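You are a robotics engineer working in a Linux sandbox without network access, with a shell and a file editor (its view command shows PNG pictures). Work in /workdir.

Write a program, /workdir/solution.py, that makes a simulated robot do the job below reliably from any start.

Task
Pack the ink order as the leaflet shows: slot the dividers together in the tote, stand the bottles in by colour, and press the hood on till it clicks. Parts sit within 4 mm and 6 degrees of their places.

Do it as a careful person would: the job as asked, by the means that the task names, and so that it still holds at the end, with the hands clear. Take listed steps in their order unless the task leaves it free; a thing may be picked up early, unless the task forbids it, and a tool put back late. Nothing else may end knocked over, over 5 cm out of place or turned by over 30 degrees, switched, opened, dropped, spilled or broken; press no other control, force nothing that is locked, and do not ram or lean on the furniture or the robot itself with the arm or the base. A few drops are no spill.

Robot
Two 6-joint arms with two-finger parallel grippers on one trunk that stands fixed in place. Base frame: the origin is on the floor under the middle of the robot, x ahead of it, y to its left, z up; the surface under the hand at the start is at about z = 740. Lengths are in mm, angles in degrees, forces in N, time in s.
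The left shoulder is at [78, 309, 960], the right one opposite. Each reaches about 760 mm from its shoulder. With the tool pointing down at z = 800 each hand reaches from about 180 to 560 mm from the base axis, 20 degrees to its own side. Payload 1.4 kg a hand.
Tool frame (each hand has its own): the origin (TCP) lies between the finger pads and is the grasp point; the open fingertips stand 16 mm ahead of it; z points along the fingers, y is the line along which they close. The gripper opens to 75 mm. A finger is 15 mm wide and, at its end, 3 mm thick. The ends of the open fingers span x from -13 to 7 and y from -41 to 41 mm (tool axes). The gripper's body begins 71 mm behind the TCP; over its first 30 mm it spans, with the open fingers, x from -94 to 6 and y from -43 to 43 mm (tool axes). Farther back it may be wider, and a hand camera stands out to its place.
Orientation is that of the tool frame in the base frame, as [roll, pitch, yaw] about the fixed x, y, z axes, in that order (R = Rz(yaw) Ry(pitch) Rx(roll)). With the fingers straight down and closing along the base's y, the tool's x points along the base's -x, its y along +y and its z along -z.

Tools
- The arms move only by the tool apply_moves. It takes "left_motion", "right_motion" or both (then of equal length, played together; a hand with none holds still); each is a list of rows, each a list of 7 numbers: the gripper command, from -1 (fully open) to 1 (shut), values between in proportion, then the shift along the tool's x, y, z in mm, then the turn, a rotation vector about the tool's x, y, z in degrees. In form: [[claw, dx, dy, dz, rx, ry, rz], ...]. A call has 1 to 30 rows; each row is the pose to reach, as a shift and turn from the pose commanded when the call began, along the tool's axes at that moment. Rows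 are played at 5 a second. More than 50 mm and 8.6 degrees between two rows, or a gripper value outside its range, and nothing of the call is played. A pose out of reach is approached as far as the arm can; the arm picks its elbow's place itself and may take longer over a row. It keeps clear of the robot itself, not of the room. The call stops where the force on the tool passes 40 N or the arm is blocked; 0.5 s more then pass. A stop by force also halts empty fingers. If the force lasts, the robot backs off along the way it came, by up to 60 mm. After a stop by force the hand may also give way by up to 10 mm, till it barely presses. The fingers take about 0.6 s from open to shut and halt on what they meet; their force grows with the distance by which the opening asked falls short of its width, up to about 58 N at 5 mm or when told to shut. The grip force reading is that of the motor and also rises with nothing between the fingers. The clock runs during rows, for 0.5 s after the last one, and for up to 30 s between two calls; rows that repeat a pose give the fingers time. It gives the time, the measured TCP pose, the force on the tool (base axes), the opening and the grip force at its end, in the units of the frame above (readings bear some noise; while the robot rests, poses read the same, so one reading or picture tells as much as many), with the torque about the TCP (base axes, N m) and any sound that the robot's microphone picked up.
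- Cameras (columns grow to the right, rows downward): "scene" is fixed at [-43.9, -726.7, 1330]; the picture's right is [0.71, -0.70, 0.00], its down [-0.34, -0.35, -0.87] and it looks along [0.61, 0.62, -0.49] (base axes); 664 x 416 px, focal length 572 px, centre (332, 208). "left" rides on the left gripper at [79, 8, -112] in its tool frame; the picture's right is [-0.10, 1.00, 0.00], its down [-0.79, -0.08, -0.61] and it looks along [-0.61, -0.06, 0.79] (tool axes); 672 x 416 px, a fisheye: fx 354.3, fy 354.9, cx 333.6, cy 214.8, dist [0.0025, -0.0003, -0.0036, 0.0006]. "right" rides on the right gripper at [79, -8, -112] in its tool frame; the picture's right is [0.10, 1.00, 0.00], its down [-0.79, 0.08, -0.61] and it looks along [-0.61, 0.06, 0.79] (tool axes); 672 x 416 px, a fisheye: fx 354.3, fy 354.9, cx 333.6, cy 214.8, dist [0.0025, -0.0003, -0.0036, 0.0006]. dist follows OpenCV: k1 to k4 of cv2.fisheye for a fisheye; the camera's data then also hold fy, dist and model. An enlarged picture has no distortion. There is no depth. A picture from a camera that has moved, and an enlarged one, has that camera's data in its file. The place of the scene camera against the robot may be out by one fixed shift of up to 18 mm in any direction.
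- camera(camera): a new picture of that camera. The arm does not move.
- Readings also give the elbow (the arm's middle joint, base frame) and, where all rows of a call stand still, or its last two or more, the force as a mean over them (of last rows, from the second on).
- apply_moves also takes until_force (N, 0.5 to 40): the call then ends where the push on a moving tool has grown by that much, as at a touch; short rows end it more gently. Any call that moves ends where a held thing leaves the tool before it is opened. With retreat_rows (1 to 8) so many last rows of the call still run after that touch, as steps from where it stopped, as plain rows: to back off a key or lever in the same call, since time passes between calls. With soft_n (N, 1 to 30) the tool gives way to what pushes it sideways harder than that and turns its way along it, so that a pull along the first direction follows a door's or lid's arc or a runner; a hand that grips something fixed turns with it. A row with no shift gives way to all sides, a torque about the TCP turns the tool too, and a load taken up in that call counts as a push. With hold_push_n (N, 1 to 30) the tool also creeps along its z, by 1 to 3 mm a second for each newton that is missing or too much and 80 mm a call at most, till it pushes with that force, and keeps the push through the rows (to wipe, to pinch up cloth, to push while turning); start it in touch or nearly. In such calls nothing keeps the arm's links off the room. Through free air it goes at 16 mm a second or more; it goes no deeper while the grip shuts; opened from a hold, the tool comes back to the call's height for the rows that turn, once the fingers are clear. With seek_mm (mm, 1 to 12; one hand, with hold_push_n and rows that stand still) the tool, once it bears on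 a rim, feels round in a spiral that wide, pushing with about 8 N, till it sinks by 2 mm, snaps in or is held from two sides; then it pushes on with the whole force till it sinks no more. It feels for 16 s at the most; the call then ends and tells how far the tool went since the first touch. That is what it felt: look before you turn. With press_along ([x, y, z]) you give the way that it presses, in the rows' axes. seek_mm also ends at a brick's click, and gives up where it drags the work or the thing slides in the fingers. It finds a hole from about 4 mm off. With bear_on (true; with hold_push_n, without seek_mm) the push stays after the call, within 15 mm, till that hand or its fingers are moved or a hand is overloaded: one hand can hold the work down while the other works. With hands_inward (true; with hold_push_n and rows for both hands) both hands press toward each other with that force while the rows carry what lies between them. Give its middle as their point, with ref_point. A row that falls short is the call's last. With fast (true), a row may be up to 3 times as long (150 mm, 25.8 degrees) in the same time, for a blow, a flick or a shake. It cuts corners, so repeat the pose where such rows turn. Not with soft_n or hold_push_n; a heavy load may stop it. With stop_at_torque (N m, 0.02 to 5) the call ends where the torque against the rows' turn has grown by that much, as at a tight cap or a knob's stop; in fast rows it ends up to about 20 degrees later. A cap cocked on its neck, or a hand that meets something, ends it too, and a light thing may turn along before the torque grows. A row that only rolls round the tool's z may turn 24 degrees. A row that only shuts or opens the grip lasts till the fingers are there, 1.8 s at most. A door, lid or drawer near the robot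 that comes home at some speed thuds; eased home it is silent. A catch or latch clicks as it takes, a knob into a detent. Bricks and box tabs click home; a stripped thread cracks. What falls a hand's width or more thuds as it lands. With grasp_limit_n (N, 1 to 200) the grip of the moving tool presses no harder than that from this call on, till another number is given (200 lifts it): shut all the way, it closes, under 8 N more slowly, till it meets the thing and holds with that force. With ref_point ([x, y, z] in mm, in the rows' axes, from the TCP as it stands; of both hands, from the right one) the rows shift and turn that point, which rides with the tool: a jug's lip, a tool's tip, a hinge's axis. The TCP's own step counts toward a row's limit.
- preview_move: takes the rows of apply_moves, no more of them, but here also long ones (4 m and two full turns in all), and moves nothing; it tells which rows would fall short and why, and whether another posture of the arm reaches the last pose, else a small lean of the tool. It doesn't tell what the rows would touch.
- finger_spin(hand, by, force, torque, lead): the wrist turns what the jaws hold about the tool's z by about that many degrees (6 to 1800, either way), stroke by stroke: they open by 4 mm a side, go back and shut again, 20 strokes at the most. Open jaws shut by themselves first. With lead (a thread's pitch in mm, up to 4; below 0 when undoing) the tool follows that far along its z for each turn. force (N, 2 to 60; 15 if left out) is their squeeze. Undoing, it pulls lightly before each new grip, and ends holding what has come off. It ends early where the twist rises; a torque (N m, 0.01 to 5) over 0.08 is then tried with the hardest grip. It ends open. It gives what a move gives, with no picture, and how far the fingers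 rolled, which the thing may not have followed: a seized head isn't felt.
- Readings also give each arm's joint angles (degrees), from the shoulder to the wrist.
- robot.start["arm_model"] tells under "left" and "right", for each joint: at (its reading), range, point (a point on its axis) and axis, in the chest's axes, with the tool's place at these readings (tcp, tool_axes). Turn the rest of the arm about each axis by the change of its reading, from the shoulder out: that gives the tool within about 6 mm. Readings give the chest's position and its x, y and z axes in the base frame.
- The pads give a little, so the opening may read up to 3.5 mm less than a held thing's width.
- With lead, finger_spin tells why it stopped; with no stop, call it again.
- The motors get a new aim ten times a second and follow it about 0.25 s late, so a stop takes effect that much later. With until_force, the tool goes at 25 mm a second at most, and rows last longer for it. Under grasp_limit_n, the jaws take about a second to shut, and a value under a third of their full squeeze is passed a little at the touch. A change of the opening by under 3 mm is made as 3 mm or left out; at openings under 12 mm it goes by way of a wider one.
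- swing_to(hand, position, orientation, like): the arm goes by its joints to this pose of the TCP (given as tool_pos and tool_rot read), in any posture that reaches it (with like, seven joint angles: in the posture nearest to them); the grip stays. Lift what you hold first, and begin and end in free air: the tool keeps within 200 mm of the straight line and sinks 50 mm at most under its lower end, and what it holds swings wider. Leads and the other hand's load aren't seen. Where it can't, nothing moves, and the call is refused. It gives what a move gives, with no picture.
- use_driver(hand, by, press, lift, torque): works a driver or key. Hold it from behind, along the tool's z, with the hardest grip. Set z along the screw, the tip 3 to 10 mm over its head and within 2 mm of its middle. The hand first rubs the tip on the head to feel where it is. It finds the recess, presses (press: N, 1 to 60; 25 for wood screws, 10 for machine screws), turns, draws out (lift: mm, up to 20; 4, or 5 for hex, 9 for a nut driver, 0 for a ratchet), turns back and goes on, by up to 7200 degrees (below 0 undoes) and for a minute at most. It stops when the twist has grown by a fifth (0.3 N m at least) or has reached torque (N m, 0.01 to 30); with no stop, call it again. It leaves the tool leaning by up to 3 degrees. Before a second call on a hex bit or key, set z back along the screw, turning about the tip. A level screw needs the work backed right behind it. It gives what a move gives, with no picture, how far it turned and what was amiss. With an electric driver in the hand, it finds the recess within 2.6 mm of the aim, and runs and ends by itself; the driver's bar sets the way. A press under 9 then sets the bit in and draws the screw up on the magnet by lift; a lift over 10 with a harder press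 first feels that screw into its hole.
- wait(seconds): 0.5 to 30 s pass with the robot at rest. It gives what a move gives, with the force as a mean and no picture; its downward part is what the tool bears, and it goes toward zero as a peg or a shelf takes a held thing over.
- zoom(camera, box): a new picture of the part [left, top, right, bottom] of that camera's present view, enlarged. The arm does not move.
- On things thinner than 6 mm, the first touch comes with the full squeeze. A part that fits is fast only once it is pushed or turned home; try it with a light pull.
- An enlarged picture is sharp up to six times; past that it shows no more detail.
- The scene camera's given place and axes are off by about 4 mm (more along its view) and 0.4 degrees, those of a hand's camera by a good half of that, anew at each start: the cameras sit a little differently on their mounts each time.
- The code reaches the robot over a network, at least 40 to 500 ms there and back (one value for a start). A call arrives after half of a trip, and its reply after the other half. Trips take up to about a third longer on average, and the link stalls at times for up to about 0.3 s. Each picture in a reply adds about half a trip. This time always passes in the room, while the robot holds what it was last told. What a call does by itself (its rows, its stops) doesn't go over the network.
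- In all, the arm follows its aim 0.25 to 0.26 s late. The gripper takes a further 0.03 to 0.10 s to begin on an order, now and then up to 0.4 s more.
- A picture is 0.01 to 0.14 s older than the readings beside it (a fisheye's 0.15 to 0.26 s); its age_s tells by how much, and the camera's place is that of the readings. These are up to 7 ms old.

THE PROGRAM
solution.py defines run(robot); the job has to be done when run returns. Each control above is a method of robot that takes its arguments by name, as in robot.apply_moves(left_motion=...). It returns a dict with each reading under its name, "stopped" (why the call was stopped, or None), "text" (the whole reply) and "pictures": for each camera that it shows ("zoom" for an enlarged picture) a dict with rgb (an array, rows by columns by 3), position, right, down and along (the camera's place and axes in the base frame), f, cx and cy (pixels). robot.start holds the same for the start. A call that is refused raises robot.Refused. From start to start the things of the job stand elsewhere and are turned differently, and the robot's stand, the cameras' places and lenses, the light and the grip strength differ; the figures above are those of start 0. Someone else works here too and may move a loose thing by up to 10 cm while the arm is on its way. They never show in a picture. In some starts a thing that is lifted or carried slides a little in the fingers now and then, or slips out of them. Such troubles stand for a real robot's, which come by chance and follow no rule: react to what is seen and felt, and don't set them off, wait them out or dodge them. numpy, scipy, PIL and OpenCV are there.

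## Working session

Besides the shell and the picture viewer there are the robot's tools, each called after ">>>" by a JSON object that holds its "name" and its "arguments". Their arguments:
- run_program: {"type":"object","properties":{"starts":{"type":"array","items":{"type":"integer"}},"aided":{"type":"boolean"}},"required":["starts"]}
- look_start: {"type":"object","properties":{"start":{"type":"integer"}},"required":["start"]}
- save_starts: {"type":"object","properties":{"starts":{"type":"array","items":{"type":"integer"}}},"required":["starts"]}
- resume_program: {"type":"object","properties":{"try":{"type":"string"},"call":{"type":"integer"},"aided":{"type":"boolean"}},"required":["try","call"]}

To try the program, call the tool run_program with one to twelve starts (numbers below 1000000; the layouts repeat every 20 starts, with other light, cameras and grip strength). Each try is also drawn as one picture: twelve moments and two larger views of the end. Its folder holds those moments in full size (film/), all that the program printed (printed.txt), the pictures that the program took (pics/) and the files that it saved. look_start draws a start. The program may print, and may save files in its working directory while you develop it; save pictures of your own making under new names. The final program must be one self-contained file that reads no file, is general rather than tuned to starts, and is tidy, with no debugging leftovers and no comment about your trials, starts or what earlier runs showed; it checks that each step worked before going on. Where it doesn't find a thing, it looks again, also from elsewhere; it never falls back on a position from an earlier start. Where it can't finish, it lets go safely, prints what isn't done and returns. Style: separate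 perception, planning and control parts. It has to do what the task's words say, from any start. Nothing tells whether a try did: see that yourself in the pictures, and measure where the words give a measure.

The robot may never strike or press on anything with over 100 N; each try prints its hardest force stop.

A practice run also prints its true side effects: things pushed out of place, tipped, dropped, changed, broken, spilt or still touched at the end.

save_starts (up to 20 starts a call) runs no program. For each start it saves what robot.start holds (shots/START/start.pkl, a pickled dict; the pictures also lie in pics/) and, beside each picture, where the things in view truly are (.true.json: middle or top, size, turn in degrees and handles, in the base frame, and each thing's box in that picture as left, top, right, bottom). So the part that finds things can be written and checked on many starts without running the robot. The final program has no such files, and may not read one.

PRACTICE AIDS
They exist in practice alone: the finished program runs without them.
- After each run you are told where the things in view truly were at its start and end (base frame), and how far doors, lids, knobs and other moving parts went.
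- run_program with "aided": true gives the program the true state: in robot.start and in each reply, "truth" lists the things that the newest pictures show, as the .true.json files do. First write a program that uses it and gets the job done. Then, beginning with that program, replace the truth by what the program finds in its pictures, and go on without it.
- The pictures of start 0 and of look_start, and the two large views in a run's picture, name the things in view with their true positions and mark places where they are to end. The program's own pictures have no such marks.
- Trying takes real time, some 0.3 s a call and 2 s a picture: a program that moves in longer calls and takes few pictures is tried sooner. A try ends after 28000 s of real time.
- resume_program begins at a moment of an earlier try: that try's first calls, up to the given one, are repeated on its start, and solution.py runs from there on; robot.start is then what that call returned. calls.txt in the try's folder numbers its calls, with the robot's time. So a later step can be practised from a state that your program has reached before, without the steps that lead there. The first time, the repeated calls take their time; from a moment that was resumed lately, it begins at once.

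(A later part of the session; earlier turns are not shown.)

```bash
cd /workdir; cat src/60_control.py
```

```text
# =============================================================================
# Control: one hand, on joints that are soft, stick and have play.
# =============================================================================

JOINT_SCATTER = np.array([0.12, 0.3, 0.5, 0.2, 0.12, 0.15])     # of the places where the joints stop
SWIVEL_PLAY = 0.3
SHOULDER = np.eye(6)[1]
WIDE_VIEW = [70, 0, 600, 60]


class Trail:
    """Learns how far each joint stops from its aim: a sag, and a dead band against its motion."""

    def __init__(self):
        self.state = np.c_[np.zeros(6), [0.25, 0.85, 0.45, 0.5, 0.42, 0.45]]
        self.doubt = np.array([np.diag([0.1, 0.1]) ** 2] * 6)

    def lead(self, directions):
        return self.state[:, 0] + directions * self.state[:, 1]

    def unsettle(self, by):
        self.doubt[:, 0, 0] += np.square(by)

    def learn(self, lag, directions):
        self.unsettle(0.04)
        for joint in np.flatnonzero(directions):
            slope, doubt = np.array([1, directions[joint]]), self.doubt[joint]
            gain = doubt @ slope / (slope @ doubt @ slope + JOINT_SCATTER[joint] ** 2)
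            self.state[joint] += gain * np.clip(lag[joint] - slope @ self.state[joint], -1, 1)
            doubt -= np.outer(gain, slope @ doubt)


class Hand:
    def __init__(self, robot, side, calibration):
        self.robot, self.side, self.calibration = robot, side, calibration
        self.linkage = calibration.linkages[side]
        self._take(robot.start)
        self.aim, self.aim_known = self.read, True
        self.mount = self.stated_mount = inverse(self.read) @ View(robot.start["pictures"][side]).camera
        self.trail = Trail()
        self.play = 0.0                 # where the first joint stands in its play
        self.claw, self.load = -1.0, None

    @property
    def frame(self):
        return self.tool_at(self.joints)

    @property
    def camera(self):
        return self.frame @ self.mount

    def tool_at(self, joints):
        return self.calibration.tool(self.side, joints)

    def joints_for(self, tools):
        return self.calibration.joints(self.side, tools)

    def _take(self, reply):
        angles = Rotation.from_euler("xyz", reply[f"{self.side}_tool_rot"], degrees=True)
        self._set(pose(reply[f"{self.side}_tool_pos"], angles.as_matrix()))
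        self.opening = float(reply[f"{self.side}_grip_width"])
        self.force = np.array(reply[f"{self.side}_wrist_force"], float)
        self.reply = reply

    def _set(self, read):
        self.read, self.joints = read, self.linkage.solve(read)[0]

    def look(self, points=None):
        """A picture of the whole view below the fingers, or an enlarged one of some points."""
        box = WIDE_VIEW if points is None else self._box(points)
        view = View(self.robot.zoom(camera=self.side, box=box)["pictures"]["zoom"])
        self._set(view.camera @ inverse(self.stated_mount))
        return view

    def _box(self, points):
        lens = View(self.robot.start["pictures"][self.side])
        seen = apply(inverse(self.camera), points)
        flat = seen[:, :2] / np.maximum(seen[:, 2:], 1)
        middle, half = (flat.min(0) + flat.max(0)) / 2, np.ptp(flat, axis=0).max() / 2 + 0.03
        left, right = lens.project([[middle[0] + s * half, middle[1], 1] for s in (-1, 1)])
        row = (left[1] + right[1]) / 2
        if half > 0.9 or row < 10 or left[0] < 0 or right[0] > lens.size[0]:
            return WIDE_VIEW
        return [int(left[0]), int(row) - 10, int(right[0]), int(row) + 10]

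    def _play(self, aims, **options):
        """Send the joints' aims, a row each.  Tells why the call stopped, if it did."""
        poses = [self.linkage.forward(aim)[0] for aim in aims]
        before, rows = self.joints, []
        for target in poses:
            start = rows[-1] if rows else self.aim
            change = offset(start, target)
            count = int(max(np.linalg.norm(change[:3]) / 45, np.linalg.norm(change[3:]) / 8)) + 1
            rows += [nudge(start, change * (k + 1) / count) for k in range(count)]
        stopped = None
        while rows and not stopped:
            batch, rows = rows[:30], rows[30:]
            motion = [[self.claw, *map(float, offset(self.aim, row))] for row in batch]
            self._take(self.robot.apply_moves(**{f"{self.side}_motion": motion}, **options))
            stopped = self.reply["stopped"]
            if stopped or "out of reach" in self.reply["text"]:
                self.aim, self.aim_known = self.read, False
            else:
                self.aim = batch[-1]
        swivel = self.joints[0] - before[0]
        self.play = np.clip(self.play + swivel, -SWIVEL_PLAY / 2, SWIVEL_PLAY / 2)
        return stopped

    def _learn(self, directions):
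        if self.aim_known:
            self.trail.learn(self.linkage.solve(self.aim)[0] - self.joints, directions)

    def follow(self, path, touching=False):
        """Go through these joint angles, with each aim led by the joint's dead band."""
        aims, last, directions = [], self.joints, np.zeros(6)
        for joints in path:
            directions = np.clip(directions + (joints - last) / 0.15, -1, 1)
            aims.append(joints + self.trail.lead(directions))
            last = joints
        stopped = self._play(aims + aims[-1:])
        if not touching:
            self._learn(np.trunc(directions))
        return stopped

    def step(self, change, touching=False):
        """Turn some joints a little, and leave the others stuck where they are."""
        before, directions = self.joints, np.sign(change)
        start = before + self.trail.lead(directions)
        start[0] += (directions[0] * SWIVEL_PLAY / 2 - self.play) * abs(directions[0])
        count = int(np.abs(change).max() / 0.8) + 1
        self._play([start + change * min(k, count) / count for k in range(1, count + 2)])
        if not touching:
            self._learn(directions * (directions * (self.joints - before) > 0.2))

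    def creep(self, miss, touching=False):
        """Make miss(joints), a vector of errors in units of their tolerances, smaller.

        Every joint that moves adds some error, so only those move that are worth it.
        Tells whether any did.
        """
        now, slopes = miss(self.joints), slopes_of(lambda change: miss(self.joints + change), 6)
        scatter = np.sum(slopes ** 2, 0) * JOINT_SCATTER ** 2
        best = (np.inf, np.zeros(6))
        for chosen in itertools.product((0, 1), repeat=6):
            used = slopes * chosen
            change = -np.linalg.solve(used.T @ used + 0.01 * np.eye(6), used.T @ now)
            cost = np.sum((used @ change + now) ** 2) + scatter @ chosen + 0.01 * change @ change
            if cost < best[0] and self.linkage.room(self.joints + change) > -3:
                best = (cost, change)
        if best[1].any():
            self.step(best[1], touching)
        return best[1].any()

    def lowered(self, joints, rider, height):
        """The joints after the shoulder alone has brought a frame that rides on the tool to a height."""
        here, there = ((self.tool_at(joints + angle * SHOULDER) @ rider)[2, 3] for angle in (0, 1))
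        return joints + SHOULDER * (height - here) / (there - here)

    def set_opening(self, opening):
        self.claw = 1 - 2 * opening / FULL_OPENING
        self._play([self.linkage.solve(self.aim)[0]] * 2)

    def reset_aim(self):
        """After a stop the commanded pose is not known; in free air, command one outright."""
        if not self.aim_known:
            self.aim, self.aim_known = self.read, True
            angles = Rotation.from_matrix(self.read[:3, :3]).as_euler("xyz", degrees=True)
            try:
                self._take(self.robot.swing_to(
                    hand=self.side, position=self.read[:3, 3].tolist(), orientation=angles.tolist(),
                    like=list(map(float, self.reply[f"{self.side}_joint angles"]))))
            except self.robot.Refused:
                self.aim_known = False
```

```bash
cd /workdir; cat src/10_geometry.py src/20_models.py src/25_kinematics.py
```

```text
import itertools
from dataclasses import dataclass, field

import cv2
import numpy as np
from scipy.ndimage import distance_transform_edt
from scipy.optimize import least_squares
from scipy.spatial import ConvexHull
from scipy.spatial.transform import Rotation

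# =============================================================================
# Geometry.  Lengths are in mm, angles in degrees, poses are 4 x 4 matrices.
# =============================================================================

UP = np.array([0.0, 0.0, 1.0])


def turn(vector):
    """Rotation matrix of a rotation vector."""
    return cv2.Rodrigues(np.radians(np.asarray(vector, float)))[0]


def turn_of(matrix):
    """Rotation vector of a rotation matrix."""
    return Rotation.from_matrix(matrix[:3, :3]).as_rotvec(degrees=True)


def pose(position=(0, 0, 0), rotation=None):
    result = np.eye(4)
    result[:3, 3] = position
    if rotation is not None:
        result[:3, :3] = rotation
    return result


def upright(position, yaw=0.0):
    return pose(position, turn([0, 0, yaw]))


def yaw_of(frame):
    return np.degrees(np.arctan2(frame[1, 0], frame[0, 0]))


def inverse(frame):
    return pose(-frame[:3, :3].T @ frame[:3, 3], frame[:3, :3].T)


def apply(frame, points):
    return np.asarray(points, float) @ frame[:3, :3].T + frame[:3, 3]


def nudge(frame, step):
    """The frame after a shift and a turn along its own axes."""
    return frame @ pose(step[:3], turn(step[3:]))


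def offset(start, end):
    """The shift and turn, along the axes of start, that lead to end."""
    change = inverse(start) @ end
    return np.r_[change[:3, 3], turn_of(change)]


def shifted(frame, shift):
    return pose(shift) @ frame


def turned_about(frame, point, rotation_vector):
    return pose(point) @ pose(rotation=turn(rotation_vector)) @ pose(-np.asarray(point)) @ frame


def slopes_of(function, size, step=1e-3):
    """The Jacobian at zero of a function of a vector."""
    here = function(np.zeros(size))
    return np.array([function(step * e) - here for e in np.eye(size)]).T / step


def nearest_rotation(columns):
    u, _, v = np.linalg.svd(np.array(columns, float).T)
    return u @ v


def unit(vectors):
    return vectors / (np.linalg.norm(vectors, axis=-1, keepdims=True) + 1e-12)


def angle_between(a, b):
    return np.degrees(np.arccos(np.clip(unit(a) @ unit(b), -1, 1)))


def wrap(angle, period=360.0):
    return (angle + period / 2) % period - period / 2


def tool_rotation(heading, lean):
    """Fingers down and closing level, leaning forward along the heading."""
    return turn([0, 0, heading]) @ turn([0, -lean, 0]) @ np.diag([-1.0, 1.0, -1.0])


class Solid:
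    """A convex piece of one material: its bounding planes and its edges."""

    def __init__(self, corners, material, edged=True):
        self.corners = np.array(corners, float)
        self.material = material
        hull = ConvexHull(self.corners)
        self.planes = np.unique(hull.equations.round(5), axis=0)
        self.edges = []
        for face, others in enumerate(hull.neighbors if edged else []):
            for other in others[others > face]:
                if hull.equations[face, :3] @ hull.equations[other, :3] < 0.98:
                    ends = np.intersect1d(hull.simplices[face], hull.simplices[other])
                    self.edges.append(self.corners[ends])


def block(xs, ys, zs, material, edged=True):
    return Solid(list(itertools.product(xs, ys, zs)), material, edged)


class Body:
    """A rigid thing, made of convex solids."""

    def __init__(self, solids):
        self.solids = solids
        self.materials = np.array([solid.material for solid in solids])
        most = max(len(solid.planes) for solid in solids)
        self.planes = np.array([np.resize(s.planes, (most, 4)) for s in solids], np.float32)
        self.corners = np.vstack([solid.corners for solid in solids])
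        self.middle = (self.corners.min(0) + self.corners.max(0)) / 2
        self.radius = np.linalg.norm(self.corners - self.middle, axis=1).max()

    def outline(self, eye, spacing):
        """Points along the edges, with the edges' directions."""
        points, directions = [np.zeros((0, 3))], [np.zeros((0, 3))]
        for start, end in (edge for solid in self.solids for edge in solid.edges):
            length = np.linalg.norm(end - start)
            if length > 2.5:
                count = int(np.ceil(length / spacing))
                points.append(start + np.outer((np.arange(count) + 0.5) / count, end - start))
                directions.append(np.tile((end - start) / length, (count, 1)))
        return np.vstack(points), np.vstack(directions)

    def hit(self, eye, rays):
        """Distance, material and face normal where unit rays first meet the body."""
        distance = np.full(len(rays), np.inf)
        material = np.zeros(len(rays), int)
        normal = np.zeros((len(rays), 3))
        to_middle = self.middle - eye
        ahead = np.maximum(rays @ to_middle, 0)
        near = np.flatnonzero(to_middle @ to_middle - ahead ** 2 < self.radius ** 2)
        if len(near):
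            height = self.planes[..., :3] @ eye.astype(np.float32) + self.planes[..., 3]
            slope = self.planes[..., :3] @ rays[near].T.astype(np.float32) + np.float32(1e-9)
            crossing = -height[..., None] / slope
            entries = np.where(slope < 0, crossing, np.float32(-np.inf))
            entry = entries.max(1)
            leave = np.where(slope > 0, crossing, np.float32(np.inf)).min(1)
            entry[(entry > leave) | (entry < 0)] = np.inf
            first, index = entry.argmin(0), np.arange(len(near))
            distance[near] = entry[first, index]
            material[near] = self.materials[first]
            normal[near] = self.planes[first, entries[first, :, index].argmax(1), :3]
        return distance, material, normal

    def clearance(self, points):
        """A lower bound on each point's distance from the body; negative inside."""
        heights = self.planes[..., :3] @ points.T.astype(np.float32) + self.planes[..., 3:]
        return heights.max(1).min(0)


class RoundBody(Body):
    """A body turned about its z axis, from bands (r0, z0, r1, z1, material)."""

    def __init__(self, bands, sides=20):
        self.bands = bands
        angles = np.linspace(0, 2 * np.pi, sides, endpoint=False)
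        ring = np.c_[np.cos(angles), np.sin(angles)] / np.cos(np.pi / sides) ** 0.5
        super().__init__([
            Solid([[*(r * p), z] for r, z in ((r0, z0), (r1, z1)) for p in ring], material, False)
            for r0, z0, r1, z1, material in bands])

    def outline(self, eye, spacing):
        points, directions = [], []
        for r, z in {end for band in self.bands for end in (band[:2], band[2:4])}:
            angles = np.linspace(0, 2 * np.pi, int(2 * np.pi * r / spacing), endpoint=False)
            points.append(np.c_[r * np.cos(angles), r * np.sin(angles), np.full(len(angles), z)])
            directions.append(np.c_[-np.sin(angles), np.cos(angles), 0 * angles])
        for r0, z0, r1, z1, _ in self.bands:
            grazing = (r0 + (r1 - r0) / (z1 - z0) * (eye[2] - z0)) / (np.hypot(*eye[:2]) + 1e-9)
            count = int(np.ceil((z1 - z0) / spacing))
            for side in (-1, 1) if abs(grazing) < 1 else ():
                angle = np.arctan2(eye[1], eye[0]) + side * np.arccos(grazing)
                start, end = (np.array([r * np.cos(angle), r * np.sin(angle), z])
                              for r, z in ((r0, z0), (r1, z1)))
                points.append(start + np.outer((np.arange(count) + 0.5) / count, end - start))
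                directions.append(np.tile(unit(end - start), (count, 1)))
        return np.vstack(points), np.vstack(directions)


# =============================================================================
# The shapes of the things and of the hand.
# =============================================================================

OTHER, HAND, PLASTIC, WOOD, CARD, LABEL, BLACK, BLUE, RED, YELLOW, CLEAR, GREEN = range(12)

TABLE = 740.0
TOTE_INSIDE = (74.5, 99.5)      # half sizes; the tote's y axis is its long one
TOTE_FLOOR, TOTE_RIM, TOTE_FLANGE = 7.6, 61.9, 49.2
PITCH = 50.0                    # from cell to cell
LONG, SHORT, DIVIDER_HEIGHT = 197.0, 147.0, 72.0
RACK_FLOOR, RACK_PITCH, RACK_BARS = 6.0, 38.0, 24.0
BOTTLE_RADIUS, BOTTLE_HEIGHT, CAP_RADIUS = 21.5, 102.0, 13.0
HOOD_SIZE = (105.5, 80.6, 67.0)  # half length, half width, height
HANDLE_SIZE = (33.3, 7.2, 24.0)
FULL_OPENING = 75.0
# Sections of a finger in the tool frame: z, x from, x to, thickness.
FINGER = np.array([(16, -8.9, 4.9, 2.9), (0, -19.6, 5.6, 4.4), (-30, -55, 5.5, 14.2), (-58, -95, 6, 23)])


def tote_body():
    """The tote, over the origin on the table."""
    (a, b), wall = TOTE_INSIDE, 3.05
    solids = [block((-a - wall, a + wall), (-b - wall, b + wall), (4.5, TOTE_FLOOR), PLASTIC),
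              block((-a - wall - 0.2, -a - wall), (-60.1, 60.1), (13.5, 37.5), LABEL)]
    section = [(0, TOTE_FLOOR), (wall, TOTE_FLOOR), (wall, 58.85), (0.8, TOTE_RIM), (0, TOTE_RIM)]
    rib = [(2, TOTE_FLOOR), (5.25, TOTE_FLOOR), (5.25, 61.1), (4.95, 61.1), (2, 55.8)]
    flange = (TOTE_FLANGE - 4.6, TOTE_FLANGE)
    for s in (-1, 1):
        solids += [
            Solid([(s * (a + d), e * (b + d), z) for d, z in section for e in (-1, 1)], PLASTIC),
            Solid([(e * (a + d), s * (b + d), z) for d, z in section for e in (-1, 1)], PLASTIC),
            block((s * (a + wall), s * (a + 9)), (-b - wall, b + wall), flange, PLASTIC),
            block((-a - 9, a + 9), (s * (b + wall), s * (b + 9)), flange, PLASTIC)]
        for e in (-1, 1):
            solids += [Solid([(e * PITCH / 2 + k * d, s * y, z) for d, z in rib for y in (b, b - 6)],
                             PLASTIC) for k in (-1, 1)]
    return Body(solids)


def nest_body():
    """The wooden nest, in which the tote has about a millimetre of play."""
    solids = [block((-94.35, 94.35), (-119.3, 119.3), (0, 4.5), WOOD)]
    for e, s in itertools.product((-1, 1), repeat=2):
        solids += [block((e * 94.35, e * 78.85), (s * 103.8, s * 69.7), (4.5, 17.2), WOOD),
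                   block((e * 94.35, e * 44.75), (s * 119.3, s * 103.8), (4.5, 17.2), WOOD)]
    return Body(solids)


def divider_body(length):
    """A divider along x, standing on the origin: long with slots up, short with slots down."""
    slots = (-PITCH, 0, PITCH) if length == LONG else (-PITCH / 2, PITCH / 2)
    cuts, root, top = [-length / 2, *slots, length / 2], 35.3, DIVIDER_HEIGHT

    def flank(x, side):
        if x not in slots:
            return [(x, root), (x, top)]
        return [(x + 2 * side, root), (x + 2 * side, top - 6.2), (x + 5 * side, top)]

    faces = [[(x, z) for x in (cuts[0], cuts[-1]) for z in (0, root)]]
    faces += [flank(left, 1) + flank(right, -1) for left, right in zip(cuts, cuts[1:])]
    return Body([Solid([(x, y, z if length == LONG else top - z) for x, z in face for y in (-1.5, 1.5)],
                       CARD) for face in faces])


def rack_body():
    """The empty rack, standing on the origin; its grooves run along x."""
    solids = [block((-61, 61), (-95, 95), (0, RACK_FLOOR), WOOD)]
    solids += [block((-60, 60), (y + 2 * s, y + 12 * s), (RACK_FLOOR, RACK_BARS), WOOD)
               for y in RACK_PITCH * np.arange(-2, 3) for s in (-1, 1)]
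    return Body(solids)


def bottle_body(colour):
    r = BOTTLE_RADIUS
    return RoundBody([(r, 0, r, 24.4, colour), (21.85, 24.4, 21.85, 49.6, LABEL),
                      (r, 49.6, r, 68, colour), (r, 68, 10, 82, colour),
                      (CAP_RADIUS, 82, CAP_RADIUS, BOTTLE_HEIGHT, colour)])


def hood_body(walls):
    """The hood along x, standing on the origin.  Pictures hardly show its walls."""
    (a, b, top), (c, d, high) = HOOD_SIZE, HANDLE_SIZE
    return Body([block((-c, c), (-d, d), (top, top + high), YELLOW),
                 block((-a, a), (-b, b), (0 if walls else top - 0.3, top), CLEAR)])


def hand_body(opening, margin=0.0):
    """Fingers, body and wrist in the tool frame, grown by a margin."""
    half, m = opening / 2, margin
    wide = max(43, half + 24) + m
    sections = (FINGER + [[m, 0, 0, 0], [0] * 4, [0] * 4, [0] * 4]).tolist()
    solids = [block((-95 - m, 7 + m), (-wide, wide), (-92, -56 + m), HAND, False),
              block((-86, -14 + m), (-30 - m, 30 + m), (-200, -92), HAND, False)]
    for s in (-1, 1):
        solids += [Solid([(x, s * y, z) for z, x0, x1, thick in pair
                          for x in (x0 - m, x1 + m) for y in (half - m, half + thick + m)], HAND, False)
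                   for pair in zip(sections, sections[1:])]
    return Body(solids)


def fingertips_body():
    """The ends of the fully open fingers, for finding them in the hand's own picture."""
    return Body([Solid([(x, s * y, z) for z, x0, x1, thick in FINGER[:2] for x in (x0, x1)
                        for y in (FULL_OPENING / 2, FULL_OPENING / 2 + thick)], CLEAR) for s in (-1, 1)])


def hand_probes(opening):
    """Points on the fingers, and on the rest of the hand, for telling what it would touch."""
    half, wide = opening / 2, max(43, opening / 2 + 24)
    fingers = [(x, s * y, z) for z in (16, 8, 0, -8, -18, -30, -44) for s in (-1, 1)
               for x0, x1, thick in [[np.interp(-z, -FINGER[:, 0], FINGER[:, k]) for k in (1, 2, 3)]]
               for x in np.linspace(x0, x1, 3) for y in (half, half + thick)]
    rest = [(x, y, z) for x in (-95, -60, -25, 7) for y in np.linspace(-wide, wide, 5) for z in (-58, -92)]
    rest += list(itertools.product((73, 88, 102), (-20, 0, 20), (-137, -123, -109)))
    rest += [(x, 0, -123) for x in (15, 35, 55)]
    rest += [(-44 + 38 * np.cos(a), 38 * np.sin(a), z) for a in np.arange(6) * np.pi / 3
             for z in (-130, -180, -240)]
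    return np.array(fingers), np.array(rest, float)


def joined(parts):
    """One body of several (body, pose) pairs."""
    return Body([Solid(apply(frame, solid.corners), solid.material)
                 for body, frame in parts for solid in body.solids])


TOTE, NEST, RACK = tote_body(), nest_body(), rack_body()
NESTED_TOTE = Body(TOTE.solids + NEST.solids)
DIVIDERS = {length: divider_body(length) for length in (LONG, SHORT)}
BOTTLES = {colour: bottle_body(colour) for colour in (BLACK, BLUE, RED)}
RACK_LENGTHS = (SHORT, SHORT, SHORT, LONG, LONG)
RACK_PLACES = [pose([0, RACK_PITCH * (i - 2), RACK_FLOOR]) for i in range(5)]
FULL_RACK = joined([(RACK, np.eye(4))] + [(DIVIDERS[n], p) for n, p in zip(RACK_LENGTHS, RACK_PLACES)])
HOOD, HOOD_HULL = hood_body(walls=False), hood_body(walls=True)
HANDLE = Body(HOOD.solids[:1])
BOTTLE_HULL = RoundBody([(22, 0, 22, 74, OTHER), (14, 74, 14, BOTTLE_HEIGHT, OTHER)], sides=8)
TOTE_HULL = Body(
    [block((-95, 95), (-120, 120), (0, 18), OTHER)]
    + [block((74.5 * s, 83.5 * s), (-108.5, 108.5), (0, TOTE_RIM), OTHER) for s in (-1, 1)]
    + [block((-83.5, 83.5), (93.5 * s, 108.5 * s), (0, TOTE_RIM), OTHER) for s in (-1, 1)])
RACK_HULL = Body([block((-61, 61), (-95, 95), (0, RACK_BARS), OTHER)])
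# The room that the leaflet may take up, in the tote's frame.
LEAFLET_HULL = Body([Solid([(x, y, z) for x, z in ((125, 0), (215, 270), (400, 0), (400, 270))
                            for y in (-240, 240)], OTHER)])


# =============================================================================
# The arms' kinematics.
# =============================================================================

class Linkage:
    """One arm: a swivel, three parallel joints, a sideways wrist joint and a roll."""

    def __init__(self, start, side):
        model = start["arm_model"][side]
        used = np.linalg.norm(model["axis"], axis=1) > 0.5
        self.at, self.limits = np.array(model["at"])[used], np.array(model["range"])[used]
        self.points = np.array(model["point"])[used] + start["chest position"]
        self.axes = unit(np.array(model["axis"])[used])
        self.tool = pose(np.add(model["tcp"], start["chest position"]), nearest_rotation(model["tool_axes"]))
        _, shoulder, elbow, pitch, swing, roll = self.points
        wrist = roll + self.axes[5] * ((swing - roll) @ self.axes[5])
        self.wrist = apply(inverse(self.tool), wrist)
        self.lengths = np.linalg.norm(np.diff([shoulder, elbow, pitch, wrist], axis=0), axis=1)
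        angles = self._angles(self.tool)[0]
        self.signs = np.sign(wrap(self._angles(self.forward(self.at + 1)[0])[0] - angles))
        self.zero = self.at - self.signs * angles

    def forward(self, joints):
        """The tool's pose, and each joint's point and axis."""
        frame, points, axes = np.eye(4), [], []
        for point, axis, change in zip(self.points, self.axes, joints - self.at):
            points.append(apply(frame, point))
            axes.append(frame[:3, :3] @ axis)
            rotation = turn(axis * change)
            frame = frame @ pose(point - rotation @ point, rotation)
        return frame @ self.tool, np.array(points), np.array(axes)

    def _angles(self, tools):
        upper, lower, hand = self.lengths
        x, z = tools[..., :3, 0], tools[..., :3, 2]
        wrist = tools[..., :3, :3] @ self.wrist + tools[..., :3, 3]
        out = unit((wrist - self.points[0]) * [1, 1, 0])
        left = np.cross(UP, out)
        link = unit(z - left * np.sum(z * left, -1, keepdims=True))
        span = wrist - hand * link - self.points[1, 2] * UP - self.points[0] * [1, 1, 0]
        ahead = np.sum(span * out, -1) - np.hypot(*(self.points[1] - self.points[0])[:2])
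        far = np.hypot(ahead, span[..., 2])
        bend = np.arccos(np.clip((far ** 2 - upper ** 2 - lower ** 2) / (2 * upper * lower), -1, 1))
        shoulder = np.arctan2(ahead, span[..., 2]) - np.arctan2(lower * np.sin(bend),
                                                                upper + lower * np.cos(bend))
        pitch = np.pi / 2 - np.arctan2(link[..., 2], np.sum(link * out, -1))
        across = np.cross(link, left)
        angles = [np.arctan2(out[..., 1], out[..., 0]), shoulder, bend, pitch - shoulder - bend,
                  np.arcsin(np.sum(z * left, -1)),
                  np.arctan2(np.sum(np.cross(x, across) * z, -1), -np.sum(x * across, -1))]
        return np.degrees(np.stack(angles, -1)), upper + lower - far

    def solve(self, tools):
        """The joint angles for tool poses, and the reach that is left, in mm."""
        angles, slack = self._angles(np.asarray(tools))
        return wrap(self.signs * angles + self.zero), slack

    def room(self, joints):
        """The degrees left to the nearest joint limit, or to a nearly straight elbow."""
        to_limit = np.minimum(joints - self.limits[:, 0], self.limits[:, 1] - joints).min(-1)
        return np.minimum(2 * (to_limit - 1.5), joints[..., 2] - self.zero[2] - 19)
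```

```bash
cd /workdir; cat src/30_vision.py src/40_scene.py
```

```text
# =============================================================================
# Perception, part 1: pictures, colours, and fitting shapes to their edges.
# =============================================================================

# For each material the range of log(red / green) and log(blue / green).
HUES = {
    PLASTIC: ((-0.36, 0.04), (0.00, 0.36)),
    WOOD: ((0.02, 0.75), (-0.80, -0.15)),
    CARD: ((-0.05, 0.55), (-0.85, -0.15)),
    LABEL: ((-0.20, 0.20), (-0.22, 0.18)),
    BLACK: ((-0.28, 0.22), (-0.25, 0.28)),
    BLUE: ((-1.50, -0.15), (0.42, 1.60)),
    RED: ((0.70, 3.00), (-0.50, 0.60)),
    YELLOW: ((0.00, 0.45), (-3.00, -0.80)),
    GREEN: ((-0.70, -0.20), (-0.48, -0.08)),
}


def likeness(rgb, material):
    """How well colours agree with a material, from 0 to 1."""
    if material not in HUES:
        return np.ones(rgb.shape[:-1], np.float32)
    logs = np.log(rgb + np.float32(6))
    miss = 0
    for channel, (low, high) in zip((0, 2), HUES[material]):
        hue = logs[..., channel] - logs[..., 1]
        miss = miss + (hue - np.clip(hue, low, high)) ** 2
    return np.exp(-miss / np.float32(2 * 0.06 ** 2))


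class View:
    """A picture with its camera.  Points are given in the camera's frame."""

    def __init__(self, picture):
        self.rgb = picture["rgb"].astype(np.float32)
        axes = nearest_rotation([picture[name] for name in ("right", "down", "along")])
        self.camera = pose(picture["position"], axes)
        self.focal = np.array([picture["f"], picture.get("fy", picture["f"])])
        self.centre = np.array([picture["cx"], picture["cy"]]) - 0.5
        self.fisheye = picture.get("model") == "fisheye"
        self.distortion = np.array(picture["dist"] if self.fisheye else np.zeros(4), float)
        self.size = np.array(self.rgb.shape[1::-1])
        self._likeness = {}

    def _bend(self, angle):
        return 1 + sum(k * angle ** (2 * i + 2) for i, k in enumerate(self.distortion))

    def project(self, points):
        points = np.asarray(points, float)
        if not self.fisheye:
            return points[..., :2] / np.maximum(points[..., 2:], 1e-3) * self.focal + self.centre
        angle = np.arctan2(np.linalg.norm(points[..., :2], axis=-1, keepdims=True), points[..., 2:])
        return unit(points[..., :2]) * angle * self._bend(angle) * self.focal + self.centre

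    def rays(self, pixels):
        flat = (np.asarray(pixels, float) - self.centre) / self.focal
        if not self.fisheye:
            return unit(np.concatenate([flat, np.ones_like(flat[..., :1])], -1))
        bent = np.linalg.norm(flat, axis=-1, keepdims=True)
        angle = bent / self._bend(bent)
        return np.concatenate([unit(flat) * np.sin(angle), np.cos(angle)], -1)

    def contains(self, pixels, border=0):
        return np.all((pixels >= border) & (pixels <= self.size - 1 - border), axis=-1)

    def sample(self, pixels):
        """Colours at an array of (rows, columns, 2) pixel places."""
        return cv2.remap(self.rgb, pixels.astype(np.float32), None, cv2.INTER_LINEAR,
                         borderMode=cv2.BORDER_REPLICATE)

    def likeness_at(self, pixels, material, blur):
        """The likeness to a material round (rows, columns, 2) pixel places."""
        if (material, blur) not in self._likeness:
            half = cv2.resize(self.rgb, None, fx=0.5, fy=0.5, interpolation=cv2.INTER_AREA)
            self._likeness[material, blur] = cv2.GaussianBlur(likeness(half, material), (0, 0), blur / 2)
        return cv2.remap(self._likeness[material, blur], (pixels / 2 - 0.25).astype(np.float32), None,
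                         cv2.INTER_LINEAR, borderValue=0.3)


def trace(placed, rays):
    """What rays from the camera meet among (body, pose in the camera's frame) pairs."""
    distance = np.full(len(rays), 1e5)
    material, owner = np.full(len(rays), OTHER), np.full(len(rays), -1)
    normal = np.zeros((len(rays), 3))
    for index, (body, frame) in enumerate(placed):
        found = body.hit(inverse(frame)[:3, 3], rays @ frame[:3, :3])
        nearer = found[0] < distance
        distance[nearer], material[nearer], owner[nearer] = found[0][nearer], found[1][nearer], index
        normal[nearer] = found[2][nearer] @ frame[:3, :3].T
    return distance, material, normal, owner


class EdgeSet:
    """The visible edge points of one body, and the picture's edges that may be theirs."""

    CANDIDATES = 6

    def __init__(self, view, placed, index, reach, spacing=4.0):
        self.view, self.index = view, index
        self._predict(placed, spacing)
        self._search(reach)

    def _predict(self, placed, spacing):
        view, (body, frame) = self.view, placed[self.index]
        points, directions = body.outline(inverse(frame)[:3, 3], spacing)
        seen = apply(frame, points)
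        pixels = view.project(seen)
        along = view.project(apply(frame, points + 0.5 * directions)) - pixels
        keep = view.contains(pixels, 5) & (seen[:, 2] > 5) & (np.linalg.norm(along, axis=1) > 0.15)
        keep[keep] = trace(placed, unit(seen[keep]))[0] > np.linalg.norm(seen[keep], axis=1) - 1.5
        points, seen, pixels = points[keep], seen[keep], pixels[keep]
        across = unit(along[keep]) @ np.array([[0.0, 1.0], [-1.0, 0.0]])
        rays = [view.rays(pixels + step * across) for step in (-3.0, -1.0, 1.0, 3.0)]
        depth, material, normal, owner = (
            part.reshape(4, len(points), *part.shape[1:]) for part in trace(placed, np.vstack(rays)))

        def step_between(i, j):
            gap = np.abs(np.sum((rays[j] * depth[j][:, None] - rays[i] * depth[i][:, None]) * normal[i], 1))
            return (gap > 4) & ((owner[i] >= 0) | (owner[j] >= 0)) | (material[i] != material[j])

        def crease_between(i, j):
            return np.linalg.norm(normal[i] - normal[j], axis=1) > 0.45

        crowded = step_between(0, 1) | step_between(2, 3)
        busy = crease_between(0, 1) | crease_between(2, 3)
        keep = ~crowded & (step_between(1, 2) | crease_between(1, 2) & ~busy)
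        keep &= (material != HAND).all(0) & (owner[1:3] == self.index).any(0)
        _, first = np.unique(np.round(points[keep] / 0.3), axis=0, return_index=True)
        keep = np.flatnonzero(keep)[first]
        self.points, self.pixels, self.across = points[keep], pixels[keep], across[keep]
        self.sides = material[1:3, keep]
        self.scale = view.focal[0] / np.linalg.norm(seen[keep], axis=1)

    def _search(self, reach):
        count = len(self.points)
        self.places, self.merits = np.zeros((2, count, self.CANDIDATES))
        if not count:
            return
        half = int(np.clip(reach * np.median(self.scale), 5, 70))
        steps = np.arange(-half - 2, half + 3.0)
        line = self.pixels[:, None] + steps[:, None] * self.across[:, None]
        along = self.across[:, None, ::-1] * [1, -1]
        profile = np.mean([self.view.sample(line + k * along) for k in (-2.4, -0.8, 0.8, 2.4)], 0)
        slope = np.linalg.norm(profile[:, 2:] - profile[:, :-2], axis=2)
        before, here, after = slope[:, :-2], slope[:, 1:-1], slope[:, 2:]
        sides = profile[:, :-4], profile[:, 4:]
        contrast = np.maximum(here - 2.0, 0) / (8 + 0.1 * profile[:, 2:-2].mean(2))
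        merit = contrast / (contrast + 0.6) * ((here >= before) & (here > after))
        merit *= self.view.contains(line[:, 2:-2], 2)
        for colours, materials in zip(sides, self.sides):
            for material in np.unique(materials):
                rows = materials == material
                merit[rows] *= 0.05 + 0.95 * likeness(colours[rows], material)
        peak = steps[2:-2] + np.clip(0.5 * (after - before) / (2 * here - before - after + 1e-6), -1, 1)
        best = np.argsort(-merit, axis=1)[:, :self.CANDIDATES]
        self.merits = np.take_along_axis(merit, best, 1)
        self.places = np.take_along_axis(peak, best, 1)

    def moved(self, frame):
        """How far each point has moved across its edge, in pixels, with the body at frame."""
        return np.sum((self.view.project(apply(frame, self.points)) - self.pixels) * self.across, 1)

    def pull(self, frame, blur):
        """For each point the way to its likeliest edge, and a weight."""
        sigma = np.maximum(blur * self.scale, 0.8)[:, None]
        gaps = self.places - self.moved(frame)[:, None]
        belief = self.merits * np.exp(-0.5 * (gaps / sigma) ** 2)
        total = belief.sum(1)
        return (belief * gaps).sum(1) / (total + 1e-9), total / (total + 0.15) / sigma[:, 0] ** 2

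    def support(self, frame):
        """For each point the merit of the edge that it lies on."""
        gaps = self.places - self.moved(frame)[:, None]
        return (self.merits * np.exp(-0.5 * (gaps / 1.2) ** 2)).max(1, initial=0)


@dataclass
class Fit:
    frame: np.ndarray      # the body's pose in the camera's frame
    support: float         # the mean merit of the edges under its outline, 0 to 1
    points: int
    doubt: np.ndarray      # the covariance of its shift and turn


def fit_body(view, body, expected, spread, others=(), reach=8.0, start=None, spacing=4.0):
    """Fit one body to the picture's edges, among other bodies that may hide it.

    spread is the doubt about the expected pose: standard deviations of the shift
    and turn along the body's axes, or their covariance.  reach is how far its
    outline may be from the picture's, in mm.
    """
    spread = np.asarray(spread, float)
    prior = np.linalg.inv(spread) if spread.ndim == 2 else np.diag(spread ** -2.0)
    frame, information = expected if start is None else start, prior
    while True:
        edges = EdgeSet(view, [(body, frame), *others], 0, reach, spacing)
        if len(edges.points) < 8:
            return Fit(frame, 0.0, len(edges.points), np.linalg.inv(prior))
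        for blur in reach * np.array([0.5, 0.35, 0.25, 0.18, 0.12, 0.12]):
            gaps, weights = edges.pull(frame, blur)
            now = edges.moved(frame)
            slopes = np.array([edges.moved(nudge(frame, 0.01 * e)) - now for e in np.eye(6)]) / 0.01
            weights = weights * spacing / 12.0
            information = prior + (slopes * weights) @ slopes.T
            wish = slopes @ (weights * gaps) + prior @ offset(frame, expected)
            frame = nudge(frame, np.linalg.solve(information, wish))
        if reach < 2.0:
            return Fit(frame, float(edges.support(frame).mean()), len(edges.points),
                       np.linalg.inv(information))
        reach /= 2.5


def colour_probes(view, body, frame, others, step):
    """Points on the body with their materials, and points beside it, where these must be absent."""
    corners = view.project(apply(frame, body.corners))
    pitch = step * view.focal[0] / np.linalg.norm(apply(frame, body.middle))
    low = np.maximum(corners.min(0) - 4 * pitch, 0)
    high = np.minimum(corners.max(0) + 4 * pitch, view.size)
    if np.any(high - low < 4 * pitch):
        return np.zeros((0, 3)), np.zeros(0, int), np.zeros(0)
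    grid = np.stack(np.meshgrid(*(np.arange(a, b, pitch) for a, b in zip(low, high))), -1)
    rays = view.rays(grid.reshape(-1, 2))
    depth, material, _, owner = trace([(body, frame), *others], rays)
    inside = (owner == 0).reshape(grid.shape[:2])
    away, nearest = distance_transform_edt(~inside, return_indices=True)
    nearest = np.ravel_multi_index(nearest, inside.shape).ravel()
    keep = (away.ravel() < 3.1) & (owner <= 0) & inside.any()
    keep &= np.isin(material[nearest], list(HUES))
    points = apply(inverse(frame), rays * depth[nearest, None])
    return points[keep], material[nearest][keep], np.where(owner == 0, 1.0, -0.7)[keep]


def search_body(view, body, expected, spread, others=(), step=9.0, seed=0):
    """A rough pose from the colours alone: rounds of random guesses, each about the last one's best."""
    random = np.random.default_rng(seed)
    spread = np.asarray(spread, float)
    cloud = spread if spread.ndim == 2 else np.diag(spread ** 2)
    prior, mean = np.linalg.inv(cloud), np.zeros(6)
    for blur in (12, 9, 7, 5, 4, 3, 3, 2, 2, 2):
        frame = nudge(expected, mean)
        points, materials, weights = colour_probes(view, body, frame, others, step)
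        if len(points) < 10:
            break
        steps = random.multivariate_normal(mean, cloud, 240)
        turns = Rotation.from_rotvec(steps[:, 3:], degrees=True).as_matrix()
        pixels = view.project(apply(expected, points @ turns.transpose(0, 2, 1) + steps[:, None, :3]))
        score = -0.002 * np.sum(steps @ prior * steps, 1)
        for material in np.unique(materials):
            mine = materials == material
            share = weights[mine] / np.sqrt(mine.sum() * len(mine))
            score += view.likeness_at(pixels[:, mine], material, blur) @ share
        best = steps[np.argsort(-score)[:24]]
        cloud = 0.3 * cloud + 0.7 * (best - mean).T @ (best - mean) / len(best)
        mean = best.mean(0)
    return nudge(expected, mean)


def find_body(view, body, expected, spread, others=(), enough=0.5, tries=4, marker=None):
    """Fit a body where it is expected, and failing that wherever its colours show it to be."""
    best = fit_body(view, body, expected, spread, others)
    for seed in range(tries):
        if best.support >= enough and best.points >= 30:
            break
        marker = marker or body
        start = search_body(view, marker, expected, spread, others, min(9, marker.radius / 10), seed)
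        fit = fit_body(view, body, expected, spread, others, start=start)
        best = max(best, fit, key=lambda found: found.support * min(found.points, 60))
    return best


# =============================================================================
# Perception, part 2: where the hands and the things truly are.
# =============================================================================

class Failure(Exception):
    """A step that could not be done."""


class Calibration:
    """A Kalman filter over the errors of both arms' readings, with the tote as its landmark.

    An arm has an offset in each joint and one of the tool; the tote has x, y and yaw.
    """

    def __init__(self, linkages):
        self.linkages = linkages
        self.slices = {"left": slice(0, 12), "right": slice(12, 24)}
        self.state = np.r_[np.zeros(24), 540.0, -30.0, 0.0]
        self.doubt = np.diag(np.r_[np.tile([1, 3, 4, 4, 2, 3.5, 3, 3, 3, 0.5, 0.5, 0.5], 2), 45, 60, 6] ** 2)
        self.last = {side: linkage.at for side, linkage in linkages.items()}
        for side, y in (("left", 150), ("right", -150)):
            joints = linkages[side].solve(pose([480, y, 850], tool_rotation(0, 20)))[0]
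            slopes = slopes_of(lambda change: self.tool(side, joints, change)[:3, 3], 27)
            self._update(slopes, np.zeros(3), np.eye(3) * 6.0 ** 2)

    def tool(self, side, joints, change=0):
        errors = (self.state + change)[self.slices[side]]
        return nudge(self.linkages[side].forward(joints + errors[:6])[0], errors[6:])

    def tote(self, change=0):
        x, y, yaw = (self.state + change)[24:]
        return upright([x, y, TABLE], yaw)

    def joints(self, side, tools):
        """The readings at which the tool truly has these poses, and the room left to the limits."""
        linkage, errors = self.linkages[side], self.state[self.slices[side]]
        joints, slack = linkage.solve(np.asarray(tools) @ inverse(nudge(np.eye(4), errors[6:])))
        return joints - errors[:6], np.minimum(slack, linkage.room(joints - errors[:6]))

    def drift(self, side, joints):
        """The errors change a little with the posture, and the joints have some play."""
        moved = np.abs(joints - self.last[side])
        play = np.minimum(moved, [0.2, 0.1, 0.1, 0.1, 0.1, 0.1]) + 0.012 * moved + 0.02
        shift = 0.3 + 0.02 * np.linalg.norm(moved)
        index = np.arange(27)[self.slices[side]]
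        self.doubt[index, index] += np.r_[play, [shift] * 3, [shift / 6] * 3] ** 2
        self.last[side] = joints

    def expect(self, side, joints, mount, frame=None):
        """A thing's pose in the camera's frame, and its slopes by the state; the tote by default."""
        def seen(change=0):
            where = self.tote(change) if frame is None else frame
            return inverse(self.tool(side, joints, change) @ mount) @ where

        self.drift(side, joints)
        expected = seen()
        return expected, slopes_of(lambda change: offset(expected, seen(change)), 27)

    def learn(self, side, joints, mount, fit):
        """Take in a fit of the tote."""
        noise = fit.doubt + np.diag([0.15, 0.15, 0.15, 0.05, 0.05, 0.05]) ** 2
        before, doubt = self.state.copy(), self.doubt.copy()
        for _ in range(3):
            self.doubt = doubt.copy()
            expected, slopes = self.expect(side, joints, mount)
            surprise = offset(expected, fit.frame) + slopes @ (self.state - before)
            self.state = before.copy()
            self._update(slopes, surprise, noise)

    def _update(self, slopes, surprise, noise):
        gain = self.doubt @ slopes.T @ np.linalg.inv(slopes @ self.doubt @ slopes.T + noise)
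        self.state = self.state + gain @ surprise
        self.doubt = self.doubt - gain @ slopes @ self.doubt
        self.doubt = (self.doubt + self.doubt.T) / 2


@dataclass(eq=False)
class Thing:
    name: str
    body: Body                  # its shape in pictures
    hull: Body                  # its shape as an obstacle
    place: np.ndarray           # its pose in its holder's frame
    holder: object = None       # a hand, the tote, or None for the table
    colour: int = OTHER

    @property
    def frame(self):
        return self.place if self.holder is None else self.holder.frame @ self.place

    def move_to(self, frame, holder=None):
        self.holder = holder
        self.place = frame if holder is None else inverse(holder.frame) @ frame


class Tote:
    name, body, hull, holder = "tote", TOTE, TOTE_HULL, None

    def __init__(self, calibration):
        self.calibration = calibration

    @property
    def frame(self):
        return self.calibration.tote()


class Scene:
    """What is known of the things, and how pictures bring it up to date."""

    def __init__(self, calibration, hands):
        self.calibration, self.hands = calibration, hands
        self.tote = Tote(calibration)
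        self.things = [self.tote]
        self.rack = self.hood = None
        self.dividers = []

    def add(self, thing):
        self.things.append(thing)
        return thing

    def bottles(self):
        return [thing for thing in self.things if thing.hull is BOTTLE_HULL]

    def hiding(self, hand, *apart):
        """The bodies that may hide something from a hand's camera, in the camera's frame."""
        to_camera = inverse(hand.camera)
        placed = [(hand_body(other.opening, 3 if other is hand else 4), to_camera @ other.frame)
                  for other in self.hands.values()]
        return placed + [(HANDLE if thing is self.hood else thing.body, to_camera @ thing.frame)
                         for thing in self.things if thing not in apart]

    def spread(self, hand, frame, own):
        """The doubt about a thing's pose in a hand's picture: its own, and that about the hand."""
        slopes = self.calibration.expect(hand.side, hand.joints, hand.mount, frame)[1]
        return np.diag(np.square(own)) + slopes @ self.calibration.doubt @ slopes.T

    @staticmethod
    def fix_on_fingers(hand, view):
        """Correct the camera's place on a hand by where its picture shows the open fingers."""
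        stated, body = inverse(hand.stated_mount), fingertips_body()
        fits = [fit_body(view, body, stated, [2, 2, 1.2, 0.1, 0.1, 0.1], reach=4.0, spacing=2.0,
                         start=nudge(stated, [x, y, 0, 0, 0, 0]))
                for x, y in itertools.product((-2.5, 0, 2.5), (-3, 0, 3))]
        hand.mount = inverse(max(fits, key=lambda fit: fit.support).frame)

    def fix_on_tote(self, hand, view):
        """Correct a hand's readings by where its picture shows the tote."""
        state = (hand.side, hand.joints, hand.mount)
        expected, slopes = self.calibration.expect(*state)
        spread = slopes @ self.calibration.doubt @ slopes.T + np.diag([2, 2, 2, 0.6, 0.6, 0.6]) ** 2
        others = self.hiding(hand, self.tote)
        fit = find_body(view, NESTED_TOTE, expected, spread, others)
        fit = fit_body(view, TOTE, expected, spread, others + [(NEST, fit.frame)], 3.0, fit.frame)
        if fit.support < 0.42 or fit.points < 50:
            return False
        self.calibration.learn(*state, fit)
        return True

    def measure(self, hand, view, thing, own, least=0.4, frame=None):
        """Update a thing's pose from a hand's picture; own is the doubt about it."""
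        frame = thing.frame if frame is None else frame
        parts = [part for part in self.things if part.holder is thing]
        body = joined([(thing.body, np.eye(4))] + [(p.body, p.place) for p in parts]) if parts else thing.body
        fit = find_body(view, body, inverse(hand.camera) @ frame, self.spread(hand, frame, own),
                        self.hiding(hand, thing, *parts), marker=HANDLE if thing is self.hood else None)
        if fit.support < least or fit.points < 20:
            return False
        thing.move_to(hand.camera @ fit.frame, thing.holder)
        return True

    def find_rack(self, hand, view):
        """The rack with its five dividers, to the left of the tote."""
        rack = Thing("rack", FULL_RACK, RACK_HULL, self.tote.frame @ pose([-10, 250, 0]))
        if not self.measure(hand, view, rack, [35, 20, 1, 0.3, 0.3, 7], 0.48):
            return False
        self.rack = self.add(Thing("rack", RACK, RACK_HULL, rack.frame))
        for length, place in zip(RACK_LENGTHS, RACK_PLACES):
            name = "long divider" if length == LONG else "short divider"
            self.dividers.append(self.add(Thing(name, DIVIDERS[length], DIVIDERS[length], place, self.rack)))
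        return True

    def find_hood(self, hand, view):
        """The hood on the table, by its yellow handle."""
        count, _, stats, middles = cv2.connectedComponentsWithStats(
            (likeness(view.rgb, YELLOW) > 0.5).astype(np.uint8))
        if self.hood is None:
            self.hood = self.add(Thing("hood", HOOD, HOOD_HULL, pose([0, 2000, TABLE])))
        for blob in sorted(range(1, count), key=lambda index: -stats[index, cv2.CC_STAT_AREA])[:3]:
            spot = on_level(hand.camera, view.rays(middles[blob]), TABLE + HOOD_SIZE[2] + HANDLE_SIZE[2] / 2)
            if stats[blob, cv2.CC_STAT_AREA] < 150 or not 200 < spot[0] < 850:
                continue
            for yaw in (yaw_of(self.hood.frame), -35, 35):
                if self.measure(hand, view, self.hood, [6, 6, 1, 0.3, 0.3, 15], 0.42,
                                upright([*spot[:2], TABLE], yaw)):
                    return True
        return False


def on_level(camera, rays, height):
    """Where rays from a camera meet a level plane."""
    rays = rays @ camera[:3, :3].T
    return camera[:3, 3] + rays * (height - camera[2, 3]) / np.minimum(rays[..., 2:], -1e-3)
```

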